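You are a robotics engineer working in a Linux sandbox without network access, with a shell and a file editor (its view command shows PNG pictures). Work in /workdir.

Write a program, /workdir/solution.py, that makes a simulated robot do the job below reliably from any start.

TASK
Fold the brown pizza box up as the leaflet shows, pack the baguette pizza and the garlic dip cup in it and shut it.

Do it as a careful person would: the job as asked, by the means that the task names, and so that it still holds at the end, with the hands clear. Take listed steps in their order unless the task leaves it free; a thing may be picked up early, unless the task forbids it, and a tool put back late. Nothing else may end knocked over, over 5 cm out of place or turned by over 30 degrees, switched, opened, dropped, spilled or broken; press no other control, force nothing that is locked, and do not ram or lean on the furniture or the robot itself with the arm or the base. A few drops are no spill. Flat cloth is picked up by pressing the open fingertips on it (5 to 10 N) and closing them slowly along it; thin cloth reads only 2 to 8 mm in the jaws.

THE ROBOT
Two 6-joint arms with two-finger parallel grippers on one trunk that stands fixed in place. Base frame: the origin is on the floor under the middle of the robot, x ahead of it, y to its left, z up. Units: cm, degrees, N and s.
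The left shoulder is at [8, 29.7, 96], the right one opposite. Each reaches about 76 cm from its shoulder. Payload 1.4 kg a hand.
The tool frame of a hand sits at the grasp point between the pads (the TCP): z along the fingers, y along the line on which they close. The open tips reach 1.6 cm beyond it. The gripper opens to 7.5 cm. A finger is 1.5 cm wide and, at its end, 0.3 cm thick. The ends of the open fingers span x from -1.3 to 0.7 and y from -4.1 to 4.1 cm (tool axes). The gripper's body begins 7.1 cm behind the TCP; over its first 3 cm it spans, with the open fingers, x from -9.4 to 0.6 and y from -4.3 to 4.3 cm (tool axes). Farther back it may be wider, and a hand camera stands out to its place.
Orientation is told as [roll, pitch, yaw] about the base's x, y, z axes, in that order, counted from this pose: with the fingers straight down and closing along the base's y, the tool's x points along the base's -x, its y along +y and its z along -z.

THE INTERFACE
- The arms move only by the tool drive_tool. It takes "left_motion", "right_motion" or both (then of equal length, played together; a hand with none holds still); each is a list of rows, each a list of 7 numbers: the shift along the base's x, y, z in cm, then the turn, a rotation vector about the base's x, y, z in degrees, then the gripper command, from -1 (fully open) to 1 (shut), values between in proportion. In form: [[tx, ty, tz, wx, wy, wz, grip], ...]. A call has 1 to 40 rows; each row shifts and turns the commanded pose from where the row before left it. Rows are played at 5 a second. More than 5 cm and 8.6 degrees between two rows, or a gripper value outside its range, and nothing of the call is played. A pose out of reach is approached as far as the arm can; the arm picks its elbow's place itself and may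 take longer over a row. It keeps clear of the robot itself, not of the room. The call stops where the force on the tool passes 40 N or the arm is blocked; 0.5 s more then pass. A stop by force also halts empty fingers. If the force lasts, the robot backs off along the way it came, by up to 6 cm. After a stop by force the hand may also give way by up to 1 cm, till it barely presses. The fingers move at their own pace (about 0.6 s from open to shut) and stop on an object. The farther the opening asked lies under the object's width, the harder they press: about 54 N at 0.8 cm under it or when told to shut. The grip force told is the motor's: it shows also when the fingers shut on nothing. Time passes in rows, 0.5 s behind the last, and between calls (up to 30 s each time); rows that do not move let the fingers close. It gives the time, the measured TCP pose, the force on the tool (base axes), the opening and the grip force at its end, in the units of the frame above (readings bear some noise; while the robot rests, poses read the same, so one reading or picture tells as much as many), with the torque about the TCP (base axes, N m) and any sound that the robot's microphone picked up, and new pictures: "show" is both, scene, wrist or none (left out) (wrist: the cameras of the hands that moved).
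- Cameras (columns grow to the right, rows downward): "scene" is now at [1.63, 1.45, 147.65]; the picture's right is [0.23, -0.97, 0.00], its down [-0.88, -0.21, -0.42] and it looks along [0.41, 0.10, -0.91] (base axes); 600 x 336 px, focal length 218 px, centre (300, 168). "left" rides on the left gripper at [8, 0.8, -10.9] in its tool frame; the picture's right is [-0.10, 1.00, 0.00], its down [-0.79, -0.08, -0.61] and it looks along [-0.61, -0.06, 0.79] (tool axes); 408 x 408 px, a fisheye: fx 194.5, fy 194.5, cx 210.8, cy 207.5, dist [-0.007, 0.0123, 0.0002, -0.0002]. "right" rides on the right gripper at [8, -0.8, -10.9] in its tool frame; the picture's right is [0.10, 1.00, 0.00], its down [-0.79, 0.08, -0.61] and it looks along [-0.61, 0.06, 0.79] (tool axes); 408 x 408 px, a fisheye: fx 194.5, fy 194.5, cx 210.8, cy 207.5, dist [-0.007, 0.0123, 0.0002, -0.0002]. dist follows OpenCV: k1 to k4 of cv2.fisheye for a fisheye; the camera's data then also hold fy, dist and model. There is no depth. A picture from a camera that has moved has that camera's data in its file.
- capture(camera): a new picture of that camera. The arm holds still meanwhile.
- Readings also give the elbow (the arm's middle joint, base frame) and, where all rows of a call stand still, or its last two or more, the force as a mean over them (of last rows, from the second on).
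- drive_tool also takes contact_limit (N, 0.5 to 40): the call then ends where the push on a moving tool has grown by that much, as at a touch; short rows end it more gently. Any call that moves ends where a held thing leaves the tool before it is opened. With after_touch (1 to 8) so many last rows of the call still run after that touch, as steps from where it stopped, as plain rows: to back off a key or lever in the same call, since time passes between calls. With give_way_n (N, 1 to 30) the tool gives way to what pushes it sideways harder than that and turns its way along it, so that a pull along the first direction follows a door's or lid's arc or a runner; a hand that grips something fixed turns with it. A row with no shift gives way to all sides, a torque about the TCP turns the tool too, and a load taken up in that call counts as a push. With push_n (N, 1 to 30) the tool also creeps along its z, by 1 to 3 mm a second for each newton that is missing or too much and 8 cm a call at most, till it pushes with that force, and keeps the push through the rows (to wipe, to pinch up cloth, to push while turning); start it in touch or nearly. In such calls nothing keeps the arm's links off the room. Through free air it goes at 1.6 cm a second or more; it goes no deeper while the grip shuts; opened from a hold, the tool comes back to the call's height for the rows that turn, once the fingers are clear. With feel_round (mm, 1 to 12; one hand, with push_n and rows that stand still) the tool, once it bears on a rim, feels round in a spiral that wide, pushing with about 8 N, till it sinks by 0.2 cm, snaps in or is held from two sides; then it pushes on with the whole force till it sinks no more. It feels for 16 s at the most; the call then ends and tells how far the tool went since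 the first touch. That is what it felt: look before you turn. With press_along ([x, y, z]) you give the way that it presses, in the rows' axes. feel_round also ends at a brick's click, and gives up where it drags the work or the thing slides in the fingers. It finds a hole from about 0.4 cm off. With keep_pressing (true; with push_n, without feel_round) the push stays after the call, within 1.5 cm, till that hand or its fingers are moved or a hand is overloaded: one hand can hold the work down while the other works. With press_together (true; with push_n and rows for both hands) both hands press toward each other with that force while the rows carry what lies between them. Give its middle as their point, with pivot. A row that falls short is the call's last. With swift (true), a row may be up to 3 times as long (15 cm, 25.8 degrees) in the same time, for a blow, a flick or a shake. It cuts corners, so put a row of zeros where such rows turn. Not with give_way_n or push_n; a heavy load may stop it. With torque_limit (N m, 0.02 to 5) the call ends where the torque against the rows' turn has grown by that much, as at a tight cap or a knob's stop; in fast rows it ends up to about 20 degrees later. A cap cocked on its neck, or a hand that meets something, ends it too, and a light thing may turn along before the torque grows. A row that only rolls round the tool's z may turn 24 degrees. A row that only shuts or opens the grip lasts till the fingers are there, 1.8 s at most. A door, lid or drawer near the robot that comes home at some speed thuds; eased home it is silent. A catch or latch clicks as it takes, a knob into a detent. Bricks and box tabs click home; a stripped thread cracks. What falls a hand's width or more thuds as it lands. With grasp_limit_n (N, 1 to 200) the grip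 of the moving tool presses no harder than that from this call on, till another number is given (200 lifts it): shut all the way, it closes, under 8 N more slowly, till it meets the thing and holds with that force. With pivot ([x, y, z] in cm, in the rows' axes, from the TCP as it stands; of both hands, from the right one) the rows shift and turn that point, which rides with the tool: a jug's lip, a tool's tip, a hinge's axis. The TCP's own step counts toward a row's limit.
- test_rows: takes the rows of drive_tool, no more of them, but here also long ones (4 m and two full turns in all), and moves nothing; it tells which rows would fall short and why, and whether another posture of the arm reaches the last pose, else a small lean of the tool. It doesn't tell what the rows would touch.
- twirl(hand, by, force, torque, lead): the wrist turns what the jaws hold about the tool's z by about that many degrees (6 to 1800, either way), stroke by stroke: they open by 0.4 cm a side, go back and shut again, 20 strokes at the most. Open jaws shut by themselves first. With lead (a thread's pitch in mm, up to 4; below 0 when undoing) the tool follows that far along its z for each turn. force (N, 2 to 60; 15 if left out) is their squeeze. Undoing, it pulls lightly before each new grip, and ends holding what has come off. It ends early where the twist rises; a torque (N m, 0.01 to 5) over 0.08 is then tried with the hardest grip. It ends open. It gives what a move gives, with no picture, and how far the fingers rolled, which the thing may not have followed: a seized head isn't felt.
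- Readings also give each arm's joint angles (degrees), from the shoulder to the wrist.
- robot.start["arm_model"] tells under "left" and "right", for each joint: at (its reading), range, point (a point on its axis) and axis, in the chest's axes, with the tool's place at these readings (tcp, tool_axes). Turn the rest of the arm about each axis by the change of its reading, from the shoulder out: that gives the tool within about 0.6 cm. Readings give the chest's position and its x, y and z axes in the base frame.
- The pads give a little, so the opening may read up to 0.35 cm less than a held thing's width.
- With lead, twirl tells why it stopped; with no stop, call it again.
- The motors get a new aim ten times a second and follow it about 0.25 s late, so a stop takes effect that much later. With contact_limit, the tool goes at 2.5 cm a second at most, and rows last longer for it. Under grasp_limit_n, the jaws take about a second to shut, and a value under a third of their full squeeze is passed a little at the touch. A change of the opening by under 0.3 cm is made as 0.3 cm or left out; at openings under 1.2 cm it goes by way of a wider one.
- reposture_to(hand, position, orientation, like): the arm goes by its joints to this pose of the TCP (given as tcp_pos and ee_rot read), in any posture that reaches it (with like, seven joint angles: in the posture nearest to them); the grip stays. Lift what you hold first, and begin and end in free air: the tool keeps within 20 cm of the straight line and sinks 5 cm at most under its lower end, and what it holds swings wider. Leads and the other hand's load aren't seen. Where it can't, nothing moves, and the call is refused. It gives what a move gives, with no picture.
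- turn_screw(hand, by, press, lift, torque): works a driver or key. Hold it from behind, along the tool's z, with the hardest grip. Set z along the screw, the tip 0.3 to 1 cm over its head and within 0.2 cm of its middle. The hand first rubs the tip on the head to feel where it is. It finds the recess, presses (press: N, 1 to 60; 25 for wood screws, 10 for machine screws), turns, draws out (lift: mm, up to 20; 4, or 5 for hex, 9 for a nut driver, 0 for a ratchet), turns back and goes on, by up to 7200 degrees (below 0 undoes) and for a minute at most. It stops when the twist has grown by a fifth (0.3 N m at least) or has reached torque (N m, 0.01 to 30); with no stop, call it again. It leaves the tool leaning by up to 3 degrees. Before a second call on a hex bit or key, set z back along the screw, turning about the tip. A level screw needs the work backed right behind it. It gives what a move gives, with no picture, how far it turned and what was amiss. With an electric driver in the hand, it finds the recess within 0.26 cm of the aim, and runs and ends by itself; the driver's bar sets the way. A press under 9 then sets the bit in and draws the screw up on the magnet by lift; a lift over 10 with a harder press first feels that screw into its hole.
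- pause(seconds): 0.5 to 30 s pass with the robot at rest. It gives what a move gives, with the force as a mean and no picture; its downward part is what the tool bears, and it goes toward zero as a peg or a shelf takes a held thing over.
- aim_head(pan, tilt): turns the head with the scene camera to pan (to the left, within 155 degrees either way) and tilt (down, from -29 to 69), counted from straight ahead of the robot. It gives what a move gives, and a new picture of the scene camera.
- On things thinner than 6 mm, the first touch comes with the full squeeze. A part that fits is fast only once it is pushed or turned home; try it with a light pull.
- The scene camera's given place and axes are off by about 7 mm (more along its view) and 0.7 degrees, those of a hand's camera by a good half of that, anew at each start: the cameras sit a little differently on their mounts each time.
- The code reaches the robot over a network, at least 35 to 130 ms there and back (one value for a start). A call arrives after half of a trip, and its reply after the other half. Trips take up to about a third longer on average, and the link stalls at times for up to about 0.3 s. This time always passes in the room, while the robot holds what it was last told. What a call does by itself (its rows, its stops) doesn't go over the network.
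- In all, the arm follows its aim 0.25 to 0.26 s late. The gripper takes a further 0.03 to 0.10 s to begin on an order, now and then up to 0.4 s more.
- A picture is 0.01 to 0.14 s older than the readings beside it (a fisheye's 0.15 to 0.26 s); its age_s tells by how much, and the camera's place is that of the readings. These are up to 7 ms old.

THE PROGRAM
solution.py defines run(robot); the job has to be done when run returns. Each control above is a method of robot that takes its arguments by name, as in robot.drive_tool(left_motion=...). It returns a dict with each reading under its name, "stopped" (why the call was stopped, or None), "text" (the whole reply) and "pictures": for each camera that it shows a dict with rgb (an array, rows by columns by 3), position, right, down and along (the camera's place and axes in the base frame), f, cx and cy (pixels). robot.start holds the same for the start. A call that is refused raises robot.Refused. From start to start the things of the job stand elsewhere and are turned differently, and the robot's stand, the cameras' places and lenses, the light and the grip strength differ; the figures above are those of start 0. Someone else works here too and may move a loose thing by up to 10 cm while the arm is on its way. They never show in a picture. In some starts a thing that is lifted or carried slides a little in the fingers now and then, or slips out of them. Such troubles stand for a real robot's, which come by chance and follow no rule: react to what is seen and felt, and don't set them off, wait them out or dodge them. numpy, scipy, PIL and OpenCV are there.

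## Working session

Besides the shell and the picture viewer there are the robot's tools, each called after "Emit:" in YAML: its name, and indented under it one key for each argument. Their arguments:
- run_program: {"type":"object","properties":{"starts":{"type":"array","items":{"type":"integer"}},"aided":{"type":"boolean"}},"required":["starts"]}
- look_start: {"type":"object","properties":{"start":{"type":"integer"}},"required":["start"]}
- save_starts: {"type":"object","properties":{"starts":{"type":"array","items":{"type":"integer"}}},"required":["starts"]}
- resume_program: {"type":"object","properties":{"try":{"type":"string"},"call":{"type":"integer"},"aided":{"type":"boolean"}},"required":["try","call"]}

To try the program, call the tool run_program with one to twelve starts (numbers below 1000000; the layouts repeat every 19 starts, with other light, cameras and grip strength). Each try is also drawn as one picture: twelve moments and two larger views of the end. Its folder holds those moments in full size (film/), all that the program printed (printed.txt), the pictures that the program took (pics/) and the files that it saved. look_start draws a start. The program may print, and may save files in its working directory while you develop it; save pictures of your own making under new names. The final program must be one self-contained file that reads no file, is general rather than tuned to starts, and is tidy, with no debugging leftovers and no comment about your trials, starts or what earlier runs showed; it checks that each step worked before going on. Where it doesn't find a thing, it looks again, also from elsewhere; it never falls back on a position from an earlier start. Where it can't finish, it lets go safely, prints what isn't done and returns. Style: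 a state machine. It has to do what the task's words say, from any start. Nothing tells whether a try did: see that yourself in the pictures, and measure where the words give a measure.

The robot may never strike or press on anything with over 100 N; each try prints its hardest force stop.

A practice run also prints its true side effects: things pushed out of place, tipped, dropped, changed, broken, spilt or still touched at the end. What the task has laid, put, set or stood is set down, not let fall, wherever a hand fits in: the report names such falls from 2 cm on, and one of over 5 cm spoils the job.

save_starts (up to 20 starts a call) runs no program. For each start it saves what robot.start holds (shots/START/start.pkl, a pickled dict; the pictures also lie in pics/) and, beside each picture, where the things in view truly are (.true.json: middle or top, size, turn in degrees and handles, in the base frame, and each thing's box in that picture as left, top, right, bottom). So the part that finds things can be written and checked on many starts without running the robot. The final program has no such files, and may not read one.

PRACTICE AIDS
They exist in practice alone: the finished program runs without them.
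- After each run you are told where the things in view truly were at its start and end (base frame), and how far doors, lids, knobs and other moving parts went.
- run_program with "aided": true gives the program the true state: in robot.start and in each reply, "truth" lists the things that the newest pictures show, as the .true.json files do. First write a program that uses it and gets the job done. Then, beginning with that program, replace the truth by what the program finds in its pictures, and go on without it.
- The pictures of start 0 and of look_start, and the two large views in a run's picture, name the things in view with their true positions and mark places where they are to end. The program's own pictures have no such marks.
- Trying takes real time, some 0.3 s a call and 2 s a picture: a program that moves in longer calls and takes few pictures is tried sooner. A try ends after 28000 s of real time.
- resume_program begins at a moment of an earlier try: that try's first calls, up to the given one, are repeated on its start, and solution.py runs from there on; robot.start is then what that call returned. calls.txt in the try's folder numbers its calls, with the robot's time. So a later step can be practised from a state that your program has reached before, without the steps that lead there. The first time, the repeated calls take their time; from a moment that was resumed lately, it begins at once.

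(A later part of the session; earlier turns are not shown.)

```bash
cd /workdir && cat src/d_sight.py src/e_bench.py
```

```text
# ---------------------------------------------------------------- pictures

def blur(image, sigma):
    return cv2.GaussianBlur(image, (0, 0), sigma)


def sample(image, pixels, outside=0.):
    return map_coordinates(image, [pixels[..., 1], pixels[..., 0]], order=1, cval=outside)


class View:
    """A picture with its lens, and the maps in which card and edges are looked for."""

    def __init__(self, camera, picture):
        self.camera, self.lens = camera, picture
        axes = np.array([picture['right'], picture['down'], picture['along']]).T
        self.given = frame(Rotation.from_matrix(axes).as_matrix(), picture['position'])
        colour = np.log(blur(np.float32(picture['rgb']), .6) + 6)
        rows, columns = np.indices(colour.shape[:2])
        self.light = np.log(np.exp(colour).mean(-1))
        if camera == 'scene':
            grey, dark, self.inside = colour.reshape(-1, 3), np.median(self.light) - .6, rows >= 0
        else:
            grey = colour[335:395, 180:240].reshape(-1, 3)  # the gripper's housing
            dark, self.inside = np.median(grey.mean(1)) + .35, np.hypot(columns - 204, rows - 204) < 212
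        self.tint = colour - colour[..., 1:2] - np.median(grey - grey[:, 1:2], 0)
        self.card = np.clip((self.tint[..., 0] - self.tint[..., 2] - .06) / .34, 0, 1)
        self.clear = np.float32(self.inside & ((self.light > dark) | (self.card > .7)))
        self.busy = np.sqrt(blur(sum(g ** 2 for g in np.gradient(self.light)), 1.2))

    def project(self, camera, points):
        lens, seen = self.lens, place(inverse(camera), points)
        if 'dist' in lens:
            off = np.hypot(seen[..., 0], seen[..., 1]) + 1e-9
            angle = np.arctan2(off, seen[..., 2])
            scale = angle * np.polyval([*lens['dist'][::-1], 1], np.minimum(angle, 1.6) ** 2) / off
        else:
            scale = 1 / np.maximum(seen[..., 2], 1e-3)
        return seen[..., :2] * scale[..., None] * [lens['f'], lens.get('fy', lens['f'])] + [lens['cx'], lens['cy']]

    def fingertip(self, near):
        """The point of the dark finger that ends near this pixel, if it stands out."""
        corner = np.round(near).astype(int) - 18
        patch = cv2.resize(np.exp(self.light[corner[1]:corner[1] + 37, corner[0]:corner[0] + 37]), None, fx=4, fy=4)
        dark, bright = np.percentile(patch[-20:], 5), np.percentile(patch[:50], 20)
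        if bright < 1.7 * dark:
            return None
        parts = cv2.connectedComponents(np.uint8(patch < (dark + bright) / 2))[1]
        rows, columns = np.nonzero(parts == np.bincount(parts[-20:][parts[-20:] > 0]).argmax())
        if rows.min() < 4:
            return None
        return corner + (np.array([columns[rows < rows.min() + 8].mean(), rows.min()]) + .5) / 4 - .5


def behind(balls, eye, points, margin):
    """Tells which of the points the spheres hide from the eye."""
    rays, centres = points - eye, balls[:, :3] - eye
    depth = unit(rays) @ centres.T
    off = np.sqrt(np.maximum((centres ** 2).sum(1) - depth ** 2, 0))
    return ((depth > 3) & (depth < np.linalg.norm(rays, axis=1)[:, None] + 1) & (off < balls[:, 3] + margin)).any(1)


class Edges:
    """The edges of the folded box that an eye can see: against the background (`outer`), or raised rims over card."""
    _rim = [(k, *point, *outward) for k, panel in enumerate(PANELS.values())
            for point, outward in _along_rim(panel.outline, .5, .35)]
    PANEL = np.array(_rim)[:, 0].astype(int)
    POINT, OUTWARD = np.insert(np.array(_rim)[:, 1:3], 2, CARD / 2, 1), np.insert(np.array(_rim)[:, 3:], 2, 0, 1)
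    CUT = panel_at(POINT + .15 * OUTWARD) < 0

    def __init__(self, frames, eye):
        """All in the box's frame; `frames` holds the panels' frames in their order."""
        axes = frames[self.PANEL, :3, :3]
        middle, outward, face = self.placed(frames, self.PANEL, self.POINT), np.einsum('nij,nj->ni', axes, self.OUTWARD), axes[:, :, 2]
        ray = unit(middle - eye)
        aside = unit(np.cross(np.cross(face, outward), ray))
        aside *= np.where((aside * outward).sum(1) < 0, -1, 1)[:, None]
        hits = self._hits(frames, eye, middle + .1 * aside)
        hits[self.PANEL, np.arange(len(middle))] = np.inf
        seen = (1 - hits.min(0)) * np.linalg.norm(middle - eye, axis=1) < .35
        covered = [np.isfinite(self._hits(frames, eye, middle + step * aside)).any(0) for step in (.4, 1.)]
        outer, facing = ~covered[0] & ~covered[1], (ray * outward).sum(1) < 0
        keep = seen & (outer | covered[0] & self.CUT & (middle[:, 2] > .8) & (abs((ray * face).sum(1)) > .15))
        rise = np.sign((aside * face).sum(1)) * np.where(facing, np.where(outer, .08, 0), CARD / 2)
        self.panel, self.local, self.outer = self.PANEL[keep], (self.POINT + rise[:, None] * Z)[keep], outer[keep]
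        self.along, self.aside = np.cross(face, outward)[keep], aside[keep]
        self.points = self.placed(frames, self.panel, self.local)

    @staticmethod
    def placed(frames, panel, local):
        return np.einsum('nij,nj->ni', frames[panel, :3, :3], local) + frames[panel, :3, 3]

    @staticmethod
    def _hits(frames, eye, targets):
        """For each panel and target, the share of the way at which the ray meets that panel."""
        start = np.einsum('kji,kj->ki', frames[:, :3, :3], eye - frames[:, :3, 3])[:, None]
        rays = (targets - eye) @ frames[:, :3, :3]
        hits = np.full(rays.shape[:2], np.inf)
        for level in (.03, CARD - .03):
            share = (level - start[..., 2]) / (rays[..., 2] + 1e-9)
            met = (panel_at(start + share[..., None] * rays) == np.arange(len(frames))[:, None]) & (share > 0)
            hits = np.where(met, np.minimum(hits, share), hits)
        return hits


Shot = namedtuple('Shot', 'view read load width hiding')


class Sight:
    """A Kalman filter over the box's place, its folds and the errors of the arms and cameras, fed by pictures."""
    PLACE, FOLDS = slice(0, 4), slice(4, 18)
    OWN = {'left': slice(18, 43), 'right': slice(43, 68), 'scene': slice(68, 74)}
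    FINGERTIP = np.array([.68, .19, TIP])  # as the camera sees it; y counts from the pad

    def __init__(self, body, scene):
        self.body, self.scene = body, scene
        self.state = np.r_[44, 12, scene.table, 0, np.zeros(14), Arm.USUAL, Arm.USUAL, np.zeros(6)]
        self.doubt = np.diag(np.r_[30, 30, 2, 40, np.full(14, .3), Arm.SPREAD, Arm.SPREAD, .5, .5, .5, .5, .5, .9] ** 2)
        self.mounts = {hand: inverse(body.read_pose(hand)) @ View(hand, body.reading['pictures'][hand]).given for hand in HANDS}
        self.postures = {hand: body.joints(hand) for hand in HANDS}
        self.locked = set()
        self._publish()

    def _publish(self):
        for name in self.scene.packed & set(self.scene.food):
            self.scene.food[name] = self._box(self.state) @ inverse(self.scene.box) @ self.scene.food[name]
        self.scene.box, self.scene.table = self._box(self.state), self.state[2]
        self.scene.angles = dict(zip(HINGES, self.state[self.FOLDS]))
        for hand in HANDS:
            self.body.arms[hand].errors = self.state[self.OWN[hand]]

    @staticmethod
    def _box(state):
        return frame(turn(Z, state[3]), state[:3])

    def _frames(self, state):
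        return np.array([*panel_frames(dict(zip(HINGES, state[self.FOLDS]))).values()])

    def camera(self, shot, state=None):
        """Where the camera truly was."""
        name = shot.view.camera
        errors = (self.state if state is None else state)[self.OWN[name]]
        if name == 'scene':
            return shot.view.given @ nudge(errors)
        return self.body.arms[name].true_pose(shot.read, shot.load, errors) @ self.mounts[name] @ nudge(errors[Arm.CAMERA])

    def shoot(self, camera):
        body = self.body
        view = View(camera, body.robot.capture(camera=camera)['pictures'][camera])
        arms = np.vstack([body.balls(hand) + [0, 0, 0, .2 if hand == camera else 1] for hand in HANDS])
        if camera == 'scene':
            return Shot(view, None, None, None, arms)
        return Shot(view, view.given @ inverse(self.mounts[camera]), body.load(camera), body.width(camera), arms)

    # What the robot's own work changes

    def box_may_move(self, shift, spin, to=None):
        if to is not None:
            self.state[[0, 1, 3]] = *to[:2, 3], atan(to[1, 0], to[0, 0])
        self.doubt[[0, 1, 3], [0, 1, 3]] += np.square([shift, shift, spin])
        self._publish()

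    def expect(self, spread, **angles):
        """These folds should now stand at these angles, each give or take `spread`."""
        for name, angle in angles.items():
            k = self.FOLDS.start + HINGES.index(name)
            self.state[k], self.doubt[k], self.doubt[:, k] = angle, 0, 0
            self.doubt[k, k] = spread ** 2
        self._publish()

    def lock(self, **angles):
        """These folds are held at these angles for good."""
        self.locked |= set(angles)
        self.expect(.3, **angles)

    def may_bend(self, spread, **shares):
        """These folds may have moved together, each by its share of `spread`."""
        way = np.zeros(len(self.state))
        way[self.FOLDS] = [shares.get(name, 0) for name in HINGES]
        self.doubt += spread ** 2 * np.outer(way, way)

    def spread(self, *names):
        """The doubt that is left about the sum of these folds."""
        picked = [self.FOLDS.start + HINGES.index(name) for name in names]
        return np.sqrt(self.doubt[np.ix_(picked, picked)].sum())

    def telling(self, eye, name):
        """How well an eye at this place can read a fold's angle."""
        way = np.r_[np.zeros(4), np.array(HINGES) == name, np.zeros(len(self.state) - 18)]
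        eye, marks = place(inverse(self.scene.box), eye), []
        for off in np.array([-1, 0, .7]) * min(self.spread(name), 15):
            frames = self._frames(self.state + off * way)
            edges = Edges(frames, eye)
            moves = Edges.placed(self._frames(self.state + (off + 1) * way), edges.panel, edges.local) - edges.points
            shifts = (moves * edges.aside).sum(1) / np.linalg.norm(edges.points - eye, axis=1)
            face_on = abs((unit(edges.points - eye) * frames[edges.panel, :3, 2]).sum(1))
            marks.append(np.linalg.norm(shifts * np.where(edges.outer, 1, .4) * np.minimum(face_on / .25, 1)))
        return min(marks)

    # Fitting the box to a picture

    def _edges(self, shot, state):
        """The edges in view, with their pixels and their outward normals in the picture."""
        view, box = shot.view, self._box(state)
        camera = inverse(box) @ self.camera(shot, state)
        edges = Edges(self._frames(state), camera[:3, 3])
        pixels = view.project(camera, edges.points)
        along = unit(view.project(camera, edges.points + .1 * edges.along) - pixels)
        normals = along[:, ::-1] * [1, -1]
        normals *= np.sign(((view.project(camera, edges.points + .1 * edges.aside) - pixels) * normals).sum(1))[:, None]
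        hiding = np.vstack([shot.hiding, self.scene.food_balls()])
        keep = (sample(np.float32(view.inside), pixels) > .9) & ~behind(hiding, place(box, camera[:3, 3]), place(box, edges.points), .15)
        return edges.panel[keep], edges.local[keep], edges.outer[keep], pixels[keep], normals[keep]

    @staticmethod
    def _profile(view, outer, pixels, normals, steps):
        """How much of an edge there is at these steps along each normal, from 0 to about 1."""
        def at(image, shift):
            return sample(image, pixels[:, None] + normals[:, None] * (steps + shift)[:, None])
        step = .6 * (at(view.card, -1) - at(view.card, 1)) + .5 * (at(view.card, -3) - at(view.card, 3))
        ridge = np.tanh((at(view.busy, 0) - (at(view.busy, -5) + at(view.busy, 5)) / 2) / .06)
        return np.where(outer[:, None], step, ridge), np.minimum(at(view.clear, -3.5), at(view.clear, 3.5)) > .9

    def _agreement(self, shot, state, panels):
        panel, _, outer, pixels, normals = self._edges(shot, state)
        picked = np.isin(panel, panels)
        strength, clear = self._profile(shot.view, outer[picked], pixels[picked], normals[picked], np.arange(-1.5, 1.6, .75))
        return ((strength.max(1, initial=0) - .35) * clear.all(1)).sum()

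    def _scan(self, shot, state, doubt):
        """Tries the doubtful folds through their whole range; gives the state and the panels that were not made out."""
        unseen = []
        spreads, ways = np.linalg.eigh(doubt[self.FOLDS, self.FOLDS])
        doubtful = [(np.sqrt(s), w) for s, w in zip(spreads[::-1], ways.T[::-1]) if s > 3.5 ** 2]
        for spread, way in doubtful * (1 + (len(doubtful) > 1)):
            way = np.r_[np.zeros(4), way, np.zeros(len(state) - 18)]
            panels = np.flatnonzero(abs(self._frames(state + way) - self._frames(state)).max((1, 2)) > .03)
            done = (state - self.state) @ way
            steps = np.arange(-3 * spread, 3 * spread, 1.5 if len(panels) > 3 else 2.5)
            trials = [(step, state + (step - done) * way) for step in steps]
            trials = [(step, trial) for step, trial in trials if trial[self.FOLDS][abs(way[self.FOLDS]) > .3].min() > -25]
            scores = [self._agreement(shot, trial, panels) - (step / spread) ** 2 for step, trial in trials]
            unseen = [k for k in unseen if k not in panels]
            if max(scores) > 2.5:
                state = trials[np.argmax(scores)][1]
            else:
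                unseen += list(panels)
        return state, unseen

    def _tips(self, shot):
        """The fingertips in the tool's frame and in the picture."""
        if shot.view.camera == 'scene' or shot.width < OPEN - .2:
            return np.zeros((0, 3)), np.zeros((0, 2))
        mount = self.mounts[shot.view.camera]
        tips = [(self.FINGERTIP + Y * shot.width / 2) * [1, s, 1] for s in (-1, 1)]
        found = [(tip, shot.view.fingertip(shot.view.project(mount, tip))) for tip in tips]
        found = [pair for pair in found if pair[1] is not None]
        return np.reshape([tip for tip, _ in found], (-1, 3)), np.reshape([pixel for _, pixel in found], (-1, 2))

    def _refine(self, shot, state, doubt, skipped, rounds, widest):
        """Pulls the state to the nearest edges; gives it with its doubt and the count and share of edges that fit."""
        view, own = shot.view, self.OWN[shot.view.camera]
        tips, tip_pixels = self._tips(shot)
        free = np.r_[0:18, own.start:own.stop]
        for k in range(rounds):
            if k % 3 == 0:
                found = self._edges(shot, state)
                panel, local, outer, _, normals = (a[~np.isin(found[0], skipped)] for a in found)

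                def predict(x):
                    pixels = view.project(inverse(self._box(x)) @ self.camera(shot, x), Edges.placed(self._frames(x), panel, local))
                    seen = view.project(self.mounts[view.camera] @ nudge(x[own][Arm.CAMERA]), tips) if len(tips) else tip_pixels
                    return pixels, np.r_[(pixels * normals).sum(1), seen.ravel()]
                base = predict(state)[1]
                slopes = np.zeros((len(base), len(state)))
                slopes[:, free] = np.transpose([predict(state + step)[1] - base for step in .02 * np.eye(len(state))[free]]) / .02
                vague = 3 * np.sqrt(((slopes @ doubt) * slopes).sum(1))[:len(panel)]
            pixels, now = predict(state)
            reach = np.maximum(np.minimum(vague, widest) * .6 ** k, 2.5)
            steps = np.arange(-reach.max(initial=3) - 1, reach.max(initial=3) + 1.1, .25)
            strength, clear = self._profile(view, outer, pixels, normals, steps)
            strength *= clear & (abs(steps) < reach[:, None] + 1)
            best = steps[np.argmax(strength * np.exp(-.3 * (steps / reach[:, None]) ** 2), 1)]
            peak = np.where(abs(steps - best[:, None]) < 2, strength, 0)
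            top = peak.max(1, initial=0)
            share = np.maximum(peak - .75 * top[:, None], 0)
            misses = np.r_[share @ steps / (share.sum(1) + 1e-9), tip_pixels.ravel() - now[len(panel):]]
            trust = np.r_[(top > .35) * np.where(outer, 1 / 1.5 ** 2, 1 / 3 ** 2), np.full(tips.size // 3 * 2, 2.)]
            scale = np.r_[np.maximum(reach / 3, .8), np.full(tips.size // 3 * 2, max(8 * .6 ** k, 1.))]
            move = np.zeros(len(state))
            for _ in range(4):
                weights = trust / (1 + ((misses - slopes @ move) / scale) ** 2)
                after = np.linalg.inv(np.linalg.inv(doubt) + slopes.T @ (weights[:, None] * slopes))
                move = after @ (slopes.T @ (weights * misses) + np.linalg.solve(doubt, self.state - state))
            state = state + move
        fits = ((top > .35) & (abs(misses - slopes @ move)[:len(panel)] < 1.3))[outer]
        return state, (after + after.T) / 2, fits.sum(), fits.sum() / max(clear[outer][:, len(steps) // 2].sum(), 1)

    def _search(self, shot, span, spin):
        """The state with the box where its shape best matches the card in the picture."""
        view, state, camera = shot.view, self.state.copy(), self.camera(shot)
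        edges = Edges(self._frames(state), place(inverse(self._box(state)), camera[:3, 3]))
        around = (edges.points + 1.6 * edges.aside)[edges.outer][::3]
        points = np.vstack([(edges.points - 1.2 * edges.aside)[edges.outer][::3], self.scene.box_points()[::9], around])
        signs = np.r_[np.ones(len(points) - len(around)), -1.5 * np.ones(len(around))]
        image = blur((view.card - .5) * view.clear, 1)
        for reach, turns, pitch in ((span, spin, 1.5), (1.5, 4, .5)):
            shifts = np.mgrid[-reach:reach + .1:pitch, -reach:reach + .1:pitch, 0:1].reshape(3, -1).T + state[:3]
            yaws = state[3] + np.arange(-turns, turns + .1, 2.6 * pitch)
            scores = np.array([sample(image, view.project(camera, shifts[:, None] + points @ turn(Z, yaw).T)) @ signs for yaw in yaws])
            best = np.unravel_index(scores.argmax(), scores.shape)
            state[:4] = *shifts[best[1]], yaws[best[0]]
        return state

    def _fit(self, shot, state, doubt, widest):
        vague = np.sqrt(np.diag(doubt)[self.FOLDS]) > 3.5
        if vague.any():
            moved = abs(self._frames(state + np.r_[np.zeros(4), vague, np.zeros(len(state) - 18)]) - self._frames(state))
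            state = self._refine(shot, state, doubt, np.flatnonzero(moved.max((1, 2)) > 1e-6), 3, widest)[0]
        state, unseen = self._scan(shot, state, doubt)
        return self._refine(shot, state, doubt, unseen, 6, 7 if vague.any() else widest)

    def _forget_posture(self, shot):
        hand = shot.view.camera
        posture = joints_of(hand, shot.read)
        kept = np.exp(-np.linalg.norm(posture - self.postures[hand]) / 50 - .05)
        picked = np.arange(len(self.state))[self.OWN[hand]][Arm.PASSING]
        self.postures[hand] = posture
        self.state[picked] *= kept
        self.doubt[picked] *= kept
        self.doubt[:, picked] *= kept
        self.doubt[picked, picked] += (1 - kept ** 2) * Arm.SPREAD[Arm.PASSING] ** 2

    def find(self, shot):
        """Looks for the box all over the bench."""
        self.box_may_move(10, 15, self._box(self._search(shot, 27, 40)))
        return self.observe(shot)

    def observe(self, shot, span=12., spin=24.):
        """Updates the estimate from a picture; tells whether the box was made out in it."""
        if shot.view.camera in HANDS:
            self._forget_posture(shot)
        creeping = [abs(angle) > 5 and name not in self.locked for name, angle in self.scene.angles.items()]
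        self.doubt[self.FOLDS, self.FOLDS] += np.diag(creeping) * .5 ** 2
        state, doubt, count, share = self._fit(shot, self.state, self.doubt, 14)
        if share < .75 and span:
            loose = self.doubt.copy()
            loose[[0, 1, 3], [0, 1, 3]] += 16, 16, 50
            again = self._fit(shot, self._search(shot, span, spin), loose, 14)
            if again[3] > share + .1 and again[2] > count:
                state, doubt, count, share = again
        self.last = count, share
        if count < 20 or share < .55:
            return False
        self.state, self.doubt = state, doubt
        self._publish()
        return True


# ---------------------------------------------------------------- finding the food, the table's edges and the clutter

class TopView:
    """A picture redrawn on a level plane; rows run along the base's x and columns along its y."""

    def __init__(self, sight, shot, level, low, high, cell):
        self.low, self.cell, self.camera = np.array(low, float), cell, sight.camera(shot)
        x, y = np.mgrid[low[0]:high[0]:cell, low[1]:high[1]:cell]
        self.points = np.stack([x, y, np.full(x.shape, level)], -1)
        self.pixels = shot.view.project(self.camera, self.points)

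    def of(self, image):
        return np.float32(sample(np.float32(image), self.pixels))

    def spot(self, row, column):
        return self.low + self.cell * np.array([row, column])

    def hidden(self, balls, margin):
        near = self.points[::4, ::4]
        hidden = behind(balls, self.camera[:3, 3], near.reshape(-1, 3), margin).reshape(near.shape[:2])
        return np.kron(hidden, np.ones((4, 4), bool))[:self.points.shape[0], :self.points.shape[1]]


def food_colour(view, name):
    """How much each pixel looks like this food, from 0 to 1."""
    red, blue = view.tint[..., 0], view.tint[..., 2]
    if name == 'cup':
        return np.clip((np.minimum(2 * red, blue) - .05) / .12, 0, 1)
    return np.clip(np.maximum((red - .2) / .1, (-blue - .32) / .08), 0, 1)


def food_template(food, yaw, cell, slant):
    """Positive over the food's outline as seen at this slant, negative in a band round it; the positive part sums to 1."""
    n = int((food.length / 2 + 2) / cell)
    outside = np.inf
    for rise in np.linspace(*food.coloured, 3) - np.mean(food.coloured):
        x, y = np.mgrid[-n:n + 1, -n:n + 1] * cell - rise * slant[:, None, None]
        along, across = x * cos(yaw) + y * sin(yaw), y * cos(yaw) - x * sin(yaw)
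        outside = np.minimum(outside, np.hypot(np.maximum(abs(along) - (food.length - food.width) / 2, 0), across) - food.width / 2)
    template = np.clip(-(outside + .15) / .6, -1, 1) * np.clip((1.2 - outside) / .3, 0, 1)
    return np.float32(template / template[template > 0].sum())


def find_food(sight, shot, name, foot, near=None):
    """The pose of this food with its foot at that height, if the picture shows it; it is turned most like the pose `near`."""
    food, level = FOOD[name], foot + np.mean(FOOD[name].coloured)
    colour = food_colour(shot.view, name) * shot.view.clear
    low, high = ((15, -50), (85, 70)) if near is None else (near[:2, 3] - 22, near[:2, 3] + 22)
    yaw, slant = 0., np.zeros(2)
    for cell, turns in ((.4, np.arange(0, 180, 6.)), (.12, np.arange(-7.5, 8, 1.5))):
        top = TopView(sight, shot, level, low, high, cell)
        image, yaws = top.of(2 * colour - shot.view.clear), yaw + turns * (food.length > food.width)
        scores = np.array([cv2.filter2D(image, -1, food_template(food, yaw, cell, slant), borderType=cv2.BORDER_CONSTANT)
                           for yaw in np.unique(yaws)])
        k, *best = np.unravel_index(scores.argmax(), scores.shape)
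        yaw, spot = yaws[k], top.spot(*best)
        slant = (spot - top.camera[:2, 3]) / (top.camera[2, 3] - level)
        low, high = spot - food.length / 2 - 3, spot + food.length / 2 + 3
    filled = cv2.filter2D(top.of(colour), -1, np.maximum(food_template(food, yaw, cell, slant), 0))[tuple(best)]
    if near is not None:
        before = atan(near[1, 0], near[0, 0])
        yaw = before + ((yaw - before + 90) % 180 - 90) * (food.length > food.width)
    return frame(turn(Z, yaw), [*spot, foot]) if filled > .5 and scores.max() > .55 else None


def first_line(steps, usable, start, default):
    """Going down the rows from `start`, the first one along which a brightness step runs."""
    strength = np.array([np.percentile(row[ok], 40) if ok.sum() > 25 else 0 for row, ok in zip(abs(steps), usable)])
    for row in range(start, 2, -1):
        if strength[row] > max(.012, 5 * np.median(abs(steps[usable]))):
            return row - 3 + np.argmax(strength[row - 3:row + 1])
    return max(default, 0)


def fence(points, eye, standing):
    """Spots along the rectangle round these points whose near or right side fits them best."""
    R = min((turn(Z, yaw)[:2, :2] for yaw in range(-30, 31, 2)), key=lambda R: min((points @ R).mean(0) - (points @ R).min(0)))
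    points, eye = points @ R, eye @ R
    if standing:  # its upper parts only seem to lie far behind its foot
        depth = .65 * points[:, :1].min() + .35 * points[:, :1]
        points = eye + (points - eye) * (depth - eye[0]) / (points[:, :1] - eye[0])
    (x0, y0), (x1, y1) = points.min(0), points.max(0) + [10 * standing, 0]
    return np.array([point for point, _ in _along_rim([(x0, y0), (x1, y0), (x1, y1), (x0, y1)], 3, 0)]) @ R.T


def map_bench(sight, shot):
    """Finds the table's front and right edges, and puts spheres round the other things on it."""
    scene, view, cell = sight.scene, shot.view, .5
    top = TopView(sight, shot, scene.table, (14, -50), (88, 80), cell)
    x, y = top.points[..., 0], top.points[..., 1]
    on_box = cv2.dilate(np.uint8(panel_at(place(inverse(scene.box), top.points)) >= 0), np.ones((9, 9)))
    bare = (on_box == 0) & ~top.hidden(shot.hiding, 1) & (top.of(view.inside) > .9)
    for ball in scene.food_balls():
        bare &= np.hypot(x - ball[0] - .7, y - ball[1]) > ball[3] + 3.2
    light = blur(top.of(view.light), .8)
    rightmost = min([scene.box[1, 3] - 12] + [pose[1, 3] - 1 for pose in scene.food.values()])
    row, column = np.int32(([scene.box[0, 3] - 4, rightmost] - top.low) / cell)
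    right = first_line(np.gradient(light, axis=1).T, (bare & (x > x[row, 0]) & (x < 75)).T, column, column - 4)
    front = first_line(np.gradient(light, axis=0), bare & (y > y[0, right]) & (y < 60), row, row - 14)
    scene.front_edge, scene.right_edge = top.spot(front, right)

    bare &= (x > scene.front_edge + 5) & (y > scene.right_edge + 3)
    marks, printed = bare & (top.of(view.busy) > .05), bare & (top.of(view.card) > .6)
    count, things = cv2.connectedComponents(cv2.dilate(np.uint8(marks), np.ones((25, 25))))
    balls = [NOTHING]
    for k in range(1, count):
        if (marks & (things == k)).sum() * cell ** 2 > 20:
            # The leaflet has brown drawings, stands at the back and leans away.
            standing = (printed & (things == k)).sum() * cell ** 2 > 20 and np.percentile(x[marks & (things == k)], 10) > 48
            spots = fence(top.points[marks & (things == k)][:, :2], top.camera[:2, 3], standing)
            for height in np.arange(1, 28 if standing else 5, 3.):
                balls.append(np.c_[spots + [.45 * height * standing, 0], np.tile([scene.table + height, 2.5], (len(spots), 1))])
    scene.clutter = np.vstack(balls)
    scene.clutter = scene.clutter[scene.clutter[:, 0] < 80]
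```

```bash
cd /workdir && cat src/f_moves.py src/g_fold.py src/h_ears.py
```

```text
# ---------------------------------------------------------------- moving about

class Setback(Exception):
    """A step did not go as planned; the state machine looks again and retries."""


Option = namedtuple('Option', 'hand move cost')  # a move starts from hover(); outline() has goals that stand for all of it


def other(hand):
    return HANDS[hand == 'left']


def grip_axes(closing, lean=0., roll=0., flip=1):
    """Tool axes with the fingers down and closing along the level direction `closing`.

    The hand then rolls about that direction and leans towards it; `flip` picks the camera's side.
    """
    along = unit(np.asarray(closing, float))
    aside = cross(Z, along)
    return turn(aside, lean) @ turn(along, roll) @ np.array([flip * aside, flip * along, -Z]).T


def lifted(pose, height):
    return frame(pose[:3, :3], pose[:3, 3] + height * Z)


def between(A, B, t):
    step = t * step_between(A, B)
    return frame(Rotation.from_rotvec(step[3:], degrees=True).as_matrix() @ A[:3, :3], A[:3, 3] + step[:3])


def apart(A, B):
    """Distance and angle between two poses."""
    step = step_between(A, B)
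    return np.linalg.norm(step[:3]), np.linalg.norm(step[3:])


def swept(option):
    """Spheres over all that the arm takes up during a move."""
    return np.vstack([np.vstack(arm_balls(option.hand, joints_of(option.hand, goal.pose), goal.width))
                      for goal in option.move.outline()])


class Viewpoint:
    """The open hand's camera looks along `sight` at a target, just beyond the fingertips."""

    def __init__(self, target, distance, sight, yaw):
        R = turn(cross(-Z, sight) + 1e-6 * X, np.degrees(np.arccos(-sight[2]))) @ turn(Z, yaw) @ FINGERS_DOWN @ turn(Y, 10)
        self.pose = frame(R, target - distance * sight - R @ CAMERA_AT)

    def outline(self):
        return [Goal(self.pose, OPEN)]


class Mover:
    """Judges poses and takes a hand through free air."""
    PARKED = {'left': np.array([50., -10, 100, 70, 0, 0]), 'right': np.array([-50., -10, 100, 70, 0, 0])}
    PACE = np.array([3, 3, 4, 6, 6, 8])  # joint steps of a route

    def __init__(self, body, scene):
        self.body, self.scene = body, scene
        self.busy = set()

    def clearance(self, hand, q, width, obstacles):
        """Free space round the arm; the fingers may come down to the table."""
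        balls = np.vstack(arm_balls(hand, q, width))
        bulky = balls[balls[:, 3] > 1]
        return min(gap(balls, obstacles), (bulky[:, 2] - bulky[:, 3]).min() - self.scene.table)

    def ease(self, hand, goals, obstacles, enough=-np.inf, snug=NOTHING):
        """How well the arm can do these goals: above 0 it can, and 1 is with room to spare.

        The fingers may come close to what is `snug`.
        """
        arm, worst = self.body.arms[hand], 1.
        for goal in goals:
            free = arm.command(goal.pose)
            loaded = free if goal.force is None else arm.command(goal.pose, goal.force, goal.at)
            worst = min(worst, (leeway(free) - 1) / 12, (leeway(loaded) - 1) / 12, (23 - abs(loaded - free).max()) / 3)
            if worst > enough:
                q = joints_of(hand, goal.pose)
                worst = min(worst, (self.clearance(hand, q, goal.width, obstacles) - .3) / 1.5,
                            4 * gap(arm_balls(hand, q, goal.width)[0], snug),
                            body_gap(hand, free, goal.width) / 1.5, body_gap(hand, loaded, goal.width) / 1.5)
            if worst <= enough:
                break
        return worst

    def choose(self, options, obstacles, snug=NOTHING, least=0.):
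        """The option with the most ease less its cost, or None where none can be done."""
        best, best_score = None, -np.inf
        taken = np.vstack([obstacles] + [self.body.balls(hand) + [0, 0, 0, 1] for hand in self.busy])
        for option in sorted(options, key=lambda option: option.cost):
            if 1 - option.cost <= best_score:
                break
            ease = self.ease(option.hand, option.move.outline(), taken, max(best_score + option.cost, least), snug)
            if ease > least and ease - option.cost > best_score:
                best, best_score = option, ease - option.cost
        return best

    def way(self, hand, pose):
        """How many steps the arm is from a pose."""
        return abs((joints_of(hand, pose) - joints_of(hand, self.body.aim[hand])) / self.PACE).max()

    def _arches(self, hand, start, end):
        """Routes of joint angles from start to end, the lowest first."""
        for rise, out in ((0, 0), (3, 0), (6, 0), (4, 5), (10, 0), (10, 8), (10, -8), (15, 0), (20, 0), (20, -12), (26, -6)):
            corners = [start]
            for q in (start, end) if rise else ():
                high = joints_of(hand, frame(np.eye(3), rise * Z + out * X) @ links_of(hand, q).tool)
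                high[2], high[3] = max(high[2], FORE_BEND + 12), np.clip(high[3], -85, 85)
                corners.append(high)
            corners.append(end)
            yield [a + (b - a) * t for a, b in zip(corners, corners[1:])
                   for t in np.linspace(0, 1, int((abs(b - a) / self.PACE).max()) + 2)[1:]]

    def _route(self, hand, start, end, width, obstacles, wary):
        """The poses of the lowest arch that is clear. It may be as tight as its ends only near them, if that can be had."""
        def margins(q):
            pose = links_of(hand, q).tool
            return np.array([self.clearance(hand, q, width, obstacles), pose[2, 3] - self.scene.table,
                             body_gap(hand, self.body.arms[hand].command(pose), width)])

        ends = [(links_of(hand, q).tool[:3, 3], margins(q) - .3) for q in (start, end)]
        for growth in (.4, .1, 0):
            for route in self._arches(hand, start, end):
                poses = [links_of(hand, q).tool for q in route]
                needs = [np.min([(3, 6, .5 + wary)] + [tight + growth * np.linalg.norm(pose[:3, 3] - at) for at, tight in ends], 0)
                         for pose in poses]
                if all((margins(q) >= need).all() for q, need in zip(route, needs)):
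                    return poses
        return None

    def travel(self, hand, pose, width=None, may_shoo=True):
        """Takes the hand through free air to a pose, moving the other arm aside if it is idle and in the way."""
        body, end = self.body, joints_of(hand, pose)
        may_shoo = may_shoo and other(hand) not in self.busy
        for attempt in range(4):
            obstacles = np.vstack([self.scene.obstacles(), body.balls(other(hand))])
            span = max(body.width(hand), width or 0)
            route = None
            if gap(np.vstack(arm_balls(hand, end, span)), body.balls(other(hand))) > (5 if may_shoo else .3):
                route = self._route(hand, body.joints(hand), end, span, obstacles, attempt)
            if route is None and may_shoo:
                self.park(other(hand))
                may_shoo = False
                continue
            if route is None:
                raise Setback('no free way for the %s hand' % hand)
            if body.move(hand, *[Goal(step, width) for step in route], speed=4.5, spin=8.4, wait=2) and not body.strayed(hand):
                return
        raise Setback('the %s hand does not get to its place' % hand)

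    def make_way(self, option):
        """Parks the other arm if it is idle and near to what this move takes up."""
        idle = other(option.hand)
        if idle not in self.busy and gap(swept(option), self.body.balls(idle)) < 5:
            self.park(idle)

    def park(self, hand):
        pose = links_of(hand, self.PARKED[hand]).tool
        if self.way(hand, pose) > 2:
            self.travel(hand, pose, may_shoo=False)


# ---------------------------------------------------------------- holding and sliding the box

def tip_goal(R, tip, force=None, width=0.):
    return Goal(frame(R, tip - TIP * R[:, 2]), width, force, tip)


class Press:
    """The lowest edge of the shut fingertips bears with a force on a spot of the box."""

    def __init__(self, box, R, spot, force):
        self.box, self.R, self.spot, self.force = box, R, spot, force
        end = SHUT_FINGERS[:8] @ R.T
        self.edge = end[end[:, 2] < end[:, 2].min() + .15].mean(0)

    def goal(self, lift=0., force=None):
        return tip_goal(self.R, place(self.box, self.spot) - self.edge + lift * Z, force)

    def hover(self):
        return self.goal(6)

    def landing(self):
        return [self.goal(1), self.goal(), self.goal(force=self.force)]

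    def leaving(self):
        return [self.goal(), self.hover()]

    def outline(self):
        return [self.hover(), self.landing()[-1]]


class Slide:
    """Both open fingertips press on the box's floor and draw it over the table."""
    PRESS, DRAG = 17., .33

    def __init__(self, start, end, spot, yaw, roll):
        self.grip = frame(grip_axes(turn(Z, yaw) @ Y, 0, roll), [*spot, CARD])
        lag = np.clip(step_between(start, end)[5], -3, 3)
        self.start, self.end = start @ self.grip, end @ self.grip @ frame(turn(self.grip[2, :3], lag), 0 * Z)

    def goal(self, t, press=0., drag=0., lift=0.):
        tips = lifted(between(self.start, self.end, t), lift)
        way = self.end[:3, 3] - self.start[:3, 3]
        return tip_goal(tips[:3, :3], tips[:3, 3], press * (drag * way / max(np.linalg.norm(way), 1) - Z), OPEN)

    def box_at(self, t):
        return between(self.start, self.end, t) @ inverse(self.grip)

    def hover(self):
        return self.goal(0, lift=6.5)

    def landing(self):
        return [self.goal(0, lift=1), self.goal(0), self.goal(0, self.PRESS)]

    def drawing(self):
        return [self.goal(t, self.PRESS, self.DRAG) for t in np.linspace(0, 1, 9)]

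    def leaving(self):
        return [self.goal(1, self.PRESS / 2), self.goal(1), self.goal(1, lift=6.5)]

    def outline(self):
        return [self.hover(), *self.drawing()[::4], self.leaving()[-1]]

# ---------------------------------------------------------------- creasing a flap that lies on the table

Flap = namedtuple('Flap', 'middle outward length spread panels')
FLAPS = {'inner': Flap((0, -14.2), (0, -1), 4.33, 1.9, ('top', 'inner')),
         'flap': Flap((0, 32.), (0, 1), 3.35, 3, ('flap',))}
for _s, _tag in ((1, '+'), (-1, '-')):
    FLAPS['side' + _tag] = Flap((9.05 * _s, 0), (_s, 0), 4.3, 3.5, ('side' + _tag,))
    FLAPS['wing' + _tag] = Flap((8.58 * _s, 23.5), (_s, 0), 3.35, 3, ('wing' + _tag,))


class Stroke:
    """One bend of a flap by one hand.

    The inner fingertip pins the card to the table behind the crease. The outer finger takes the
    flap's edge, and the hand leans inwards about the inner tip while the jaws close. A flat flap
    is lifted by friction alone, so it takes a few strokes, each from the bend that the last one left.
    """

    def __init__(self, box, flap, bend, goal, along, roll, flip, effort=1., most_lean=28.):
        self.length, self.bend, self.roll, self.flip, self.most_lean = flap.length, bend, roll, flip, most_lean
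        self.effort, self.choices = effort, (along, roll, flip, effort)
        self.out = box[:3, :3] @ [*flap.outward, 0]
        self.crease = place(box, [*flap.middle, CARD]) + along * cross(Z, self.out)
        self.flat = bend < 11
        stiff = bend < 4.5 and len(flap.panels) == 1
        self.inset = 1. if stiff else min(6.9 - self.length * cos(bend), self.length * (.8 if bend < 44 else 1.3))
        self.inset = min(self.inset, 2.3) if self.flat else self.inset
        self.lean, self.skew = (-atan(CARD, self.length + self.inset) if self.flat else 0.), 0.
        self.end = min(goal, 30. if stiff else 60. if bend < 18 else 110. if bend < 44 else
                       132. if self.inset < self.length + .5 else 180.)
        self.squeeze = 15. if stiff else 12.
        self.tip = self.crease - self.inset * self.out
        self.last = self.lean, self.start_width()

    def goal(self, lean, width, lift=0., down=0., inward=0., share=0., opening=None):
        """The hand with its inner tip `lift` over its place; the press acts at `share` of the way to the outer tip."""
        R = grip_axes(self.out, -lean - self.skew, self.roll, self.flip)
        across, at = self.flip * R[:, 1], self.tip + lift * Z
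        return Goal(frame(R, at + across * width / 2 - TIP * R[:, 2]), width if opening is None else opening,
                    -self.effort * (down * Z + inward * self.out), at + share * width * across)

    def anchor(self, pose, width):
        """Counts on from where the inner tip has come down; two tips down also tell the hand's true lean."""
        self.tip = place(pose, [0, -self.flip * width / 2, TIP])
        self.inset = (self.crease - self.tip) @ self.out
        if self.flat:
            self.skew = np.clip(atan(self.flip * pose[2, 1], 1) + atan(CARD, width), -3, 3)

    def feel(self, pose, width):
        """With the edge between the jaws, their width tells how far the inner tip is from the crease."""
        self.tip = place(pose, [0, -self.flip * width / 2, TIP])
        self.inset = width + .1 - self.length * cos(self.bend)

    def gain(self):
        """By how much more the flap should stay bent after the stroke."""
        return max(.6 * (self.end - 11) - self.bend, 0)

    def width_at(self, bend, lean):
        if bend - lean < 90:
            return self.length * cos(bend - lean) + self.inset * cos(lean) + CARD / 2 * sin(bend - lean)
        return (self.inset * sin(bend) + CARD) / sin(bend - lean)

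    def lean_at(self, bend):
        """The lean at which the flap's edge stays on the same spot of the outer pad."""
        leans = np.linspace(-5, 60, 131)
        overlap = self.length * sin(bend - leans) - self.inset * sin(leans)
        first = self.length * sin(self.bend - self.lean) - self.inset * sin(self.lean)
        return np.interp(-first, -overlap, leans)

    def start_width(self):
        return min(OPEN, self.width_at(self.bend, self.lean) + .9)

    def hover(self):
        return self.goal(self.lean, self.start_width(), lift=self.length * sin(self.bend) + 1.5)

    def landing(self):
        width = self.start_width()
        return [self.goal(self.lean, width, lift=1), self.goal(self.lean, width),
                self.goal(self.lean, width, down=18, share=.5 if self.flat else 0)]

    def taking(self):
        width = self.width_at(self.bend, self.lean)
        return [self.goal(self.lean, self.start_width(), down=23, inward=4, share=.25 * self.flat),
                self.goal(self.lean, width, down=23, inward=4, share=.25 * self.flat, opening=width - 1.2 * (self.bend < 35))]

    def bending(self):
        goals = []
        for bend in np.r_[[self.bend] * 3 * int(self.bend < 18), np.linspace(self.bend, self.end, 9)[1:]]:
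            lean = self.lean_at(bend) if self.bend < 44 else self.most_lean * min(1, (bend - self.bend) / 40)
            if lean > self.most_lean + 2 and self.bend < 18:
                break
            lean = min(lean, self.most_lean)
            width, over = self.width_at(bend, lean), np.clip((bend - 115) / 35, 0, 1)
            goals.append(self.goal(lean, width, down=26 - 3 * over, inward=(5.5 if self.flat else 4.5) * (1 - .5 * over),
                                   share=-.15 + .85 * over, opening=max(width - (1.3 if self.bend < 18 else .6), 0)))
            self.last, reached = (lean, width), bend
        self.end = reached
        return goals

    def outline(self):
        return [self.landing()[-1], *self.bending()[::-3], self.hover()]

    def leaving(self):
        """The tip keeps the card pinned until the flap has sprung back."""
        lean, width = self.last
        wide = min(OPEN, width + 4.5)
        opening = [self.goal(lean * (1 - .6 * t), width + (wide - width) * t, down=20) for t in (.25, .5, .75, 1, 1)]
        return opening + [self.goal(.4 * lean, wide), self.goal(.2 * lean, wide, lift=self.length + 1.5)]


# ---------------------------------------------------------------- the ears


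def free_axes(towards, leans):
    """Tool axes for shut fingers, leaning towards each of some level directions, with a cost for the lean."""
    for direction in towards:
        for lean in leans:
            for yaw in range(0, 360, 30):
                yield turn(cross(Z, direction), lean) @ grip_axes(turn(Z, yaw) @ Y), lean / 100


def blend(R0, R1, t):
    return Rotation.from_rotvec(np.clip(t, 0, 1) * Rotation.from_matrix(R1 @ R0.T).as_rotvec()).as_matrix() @ R0


class EarSweep:
    """Shut fingertips take an ear round its crease, turning from the axes R0 to R1 on the way.

    At first they must push low and far out, or the soft side tips inwards and the ear digs into the card.
    """

    def __init__(self, scene, ear, end, R0, R1):
        s, e = (1 if ear[-1] == '+' else -1), (1 if ear[0] == 'b' else -1)
        side = scene.box @ panel_frames(scene.angles)['side' + ear[-1]]
        self.root = place(side, [10.2 * s, 9.22 * e, CARD / 2])
        self.along, self.inward, self.up = e * side[:3, 1], side[:3, 2], s * side[:3, 0]
        self.length = 4.87 if e > 0 else 5.45
        self.first, self.end, self.R0, self.R1 = min(scene.angles[ear], 70), end, R0, R1

    def touch(self, bend):
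        """Axes, fingertip and push at this bend, and the height of the touch over its distance from the crease."""
        R = blend(self.R0, self.R1, (bend - 85) / 50)
        ray, normal = cos(bend) * self.along + sin(bend) * self.inward, cos(bend) * self.inward - sin(bend) * self.along
        radius = self.length - np.interp(bend, [80, 140], [1.3, 1.8])
        points = SHUT_FINGERS @ R.T @ np.array([ray, self.up, normal]).T + [radius, 0, 0]
        points = points[(points[:, 1] < 2.9) & (points[:, 0] < self.length)]
        out, height, stand_off = points[np.argmax(points[:, 2] - .03 * points[:, 1])]
        return R, self.root + radius * ray - (stand_off + CARD / 2) * normal, normal, (height + 1) / max(out, .5)

    def tipping(self):
        return np.mean([self.touch(bend)[3] for bend in (10, 35, 60, 85)])

    def goal(self, bend, clear=0., lift=0., push=0.):
        R, tip, normal, _ = self.touch(bend)
        return tip_goal(R, tip - clear * normal + lift * Z, push * normal)

    def hover(self):
        return self.goal(self.first, 1.2, 4.5)

    def starting(self):
        return [self.hover(), self.goal(self.first, 1.2)] + [self.goal(bend, push=2) for bend in np.linspace(self.first, 85, 7)[1:]]

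    def ending(self):
        return [self.goal(bend, push=2) for bend in np.linspace(85, self.end, 5)[1:]]

    def leaving(self):
        return [self.goal(self.end - 30), self.goal(self.end - 65, .5), self.goal(self.end - 65, .5, 5)]

    def outline(self):
        return [self.goal(self.first, 1.2), self.goal(85, push=2)] + (self.ending()[::-2] if self.end > 85 else [])
```

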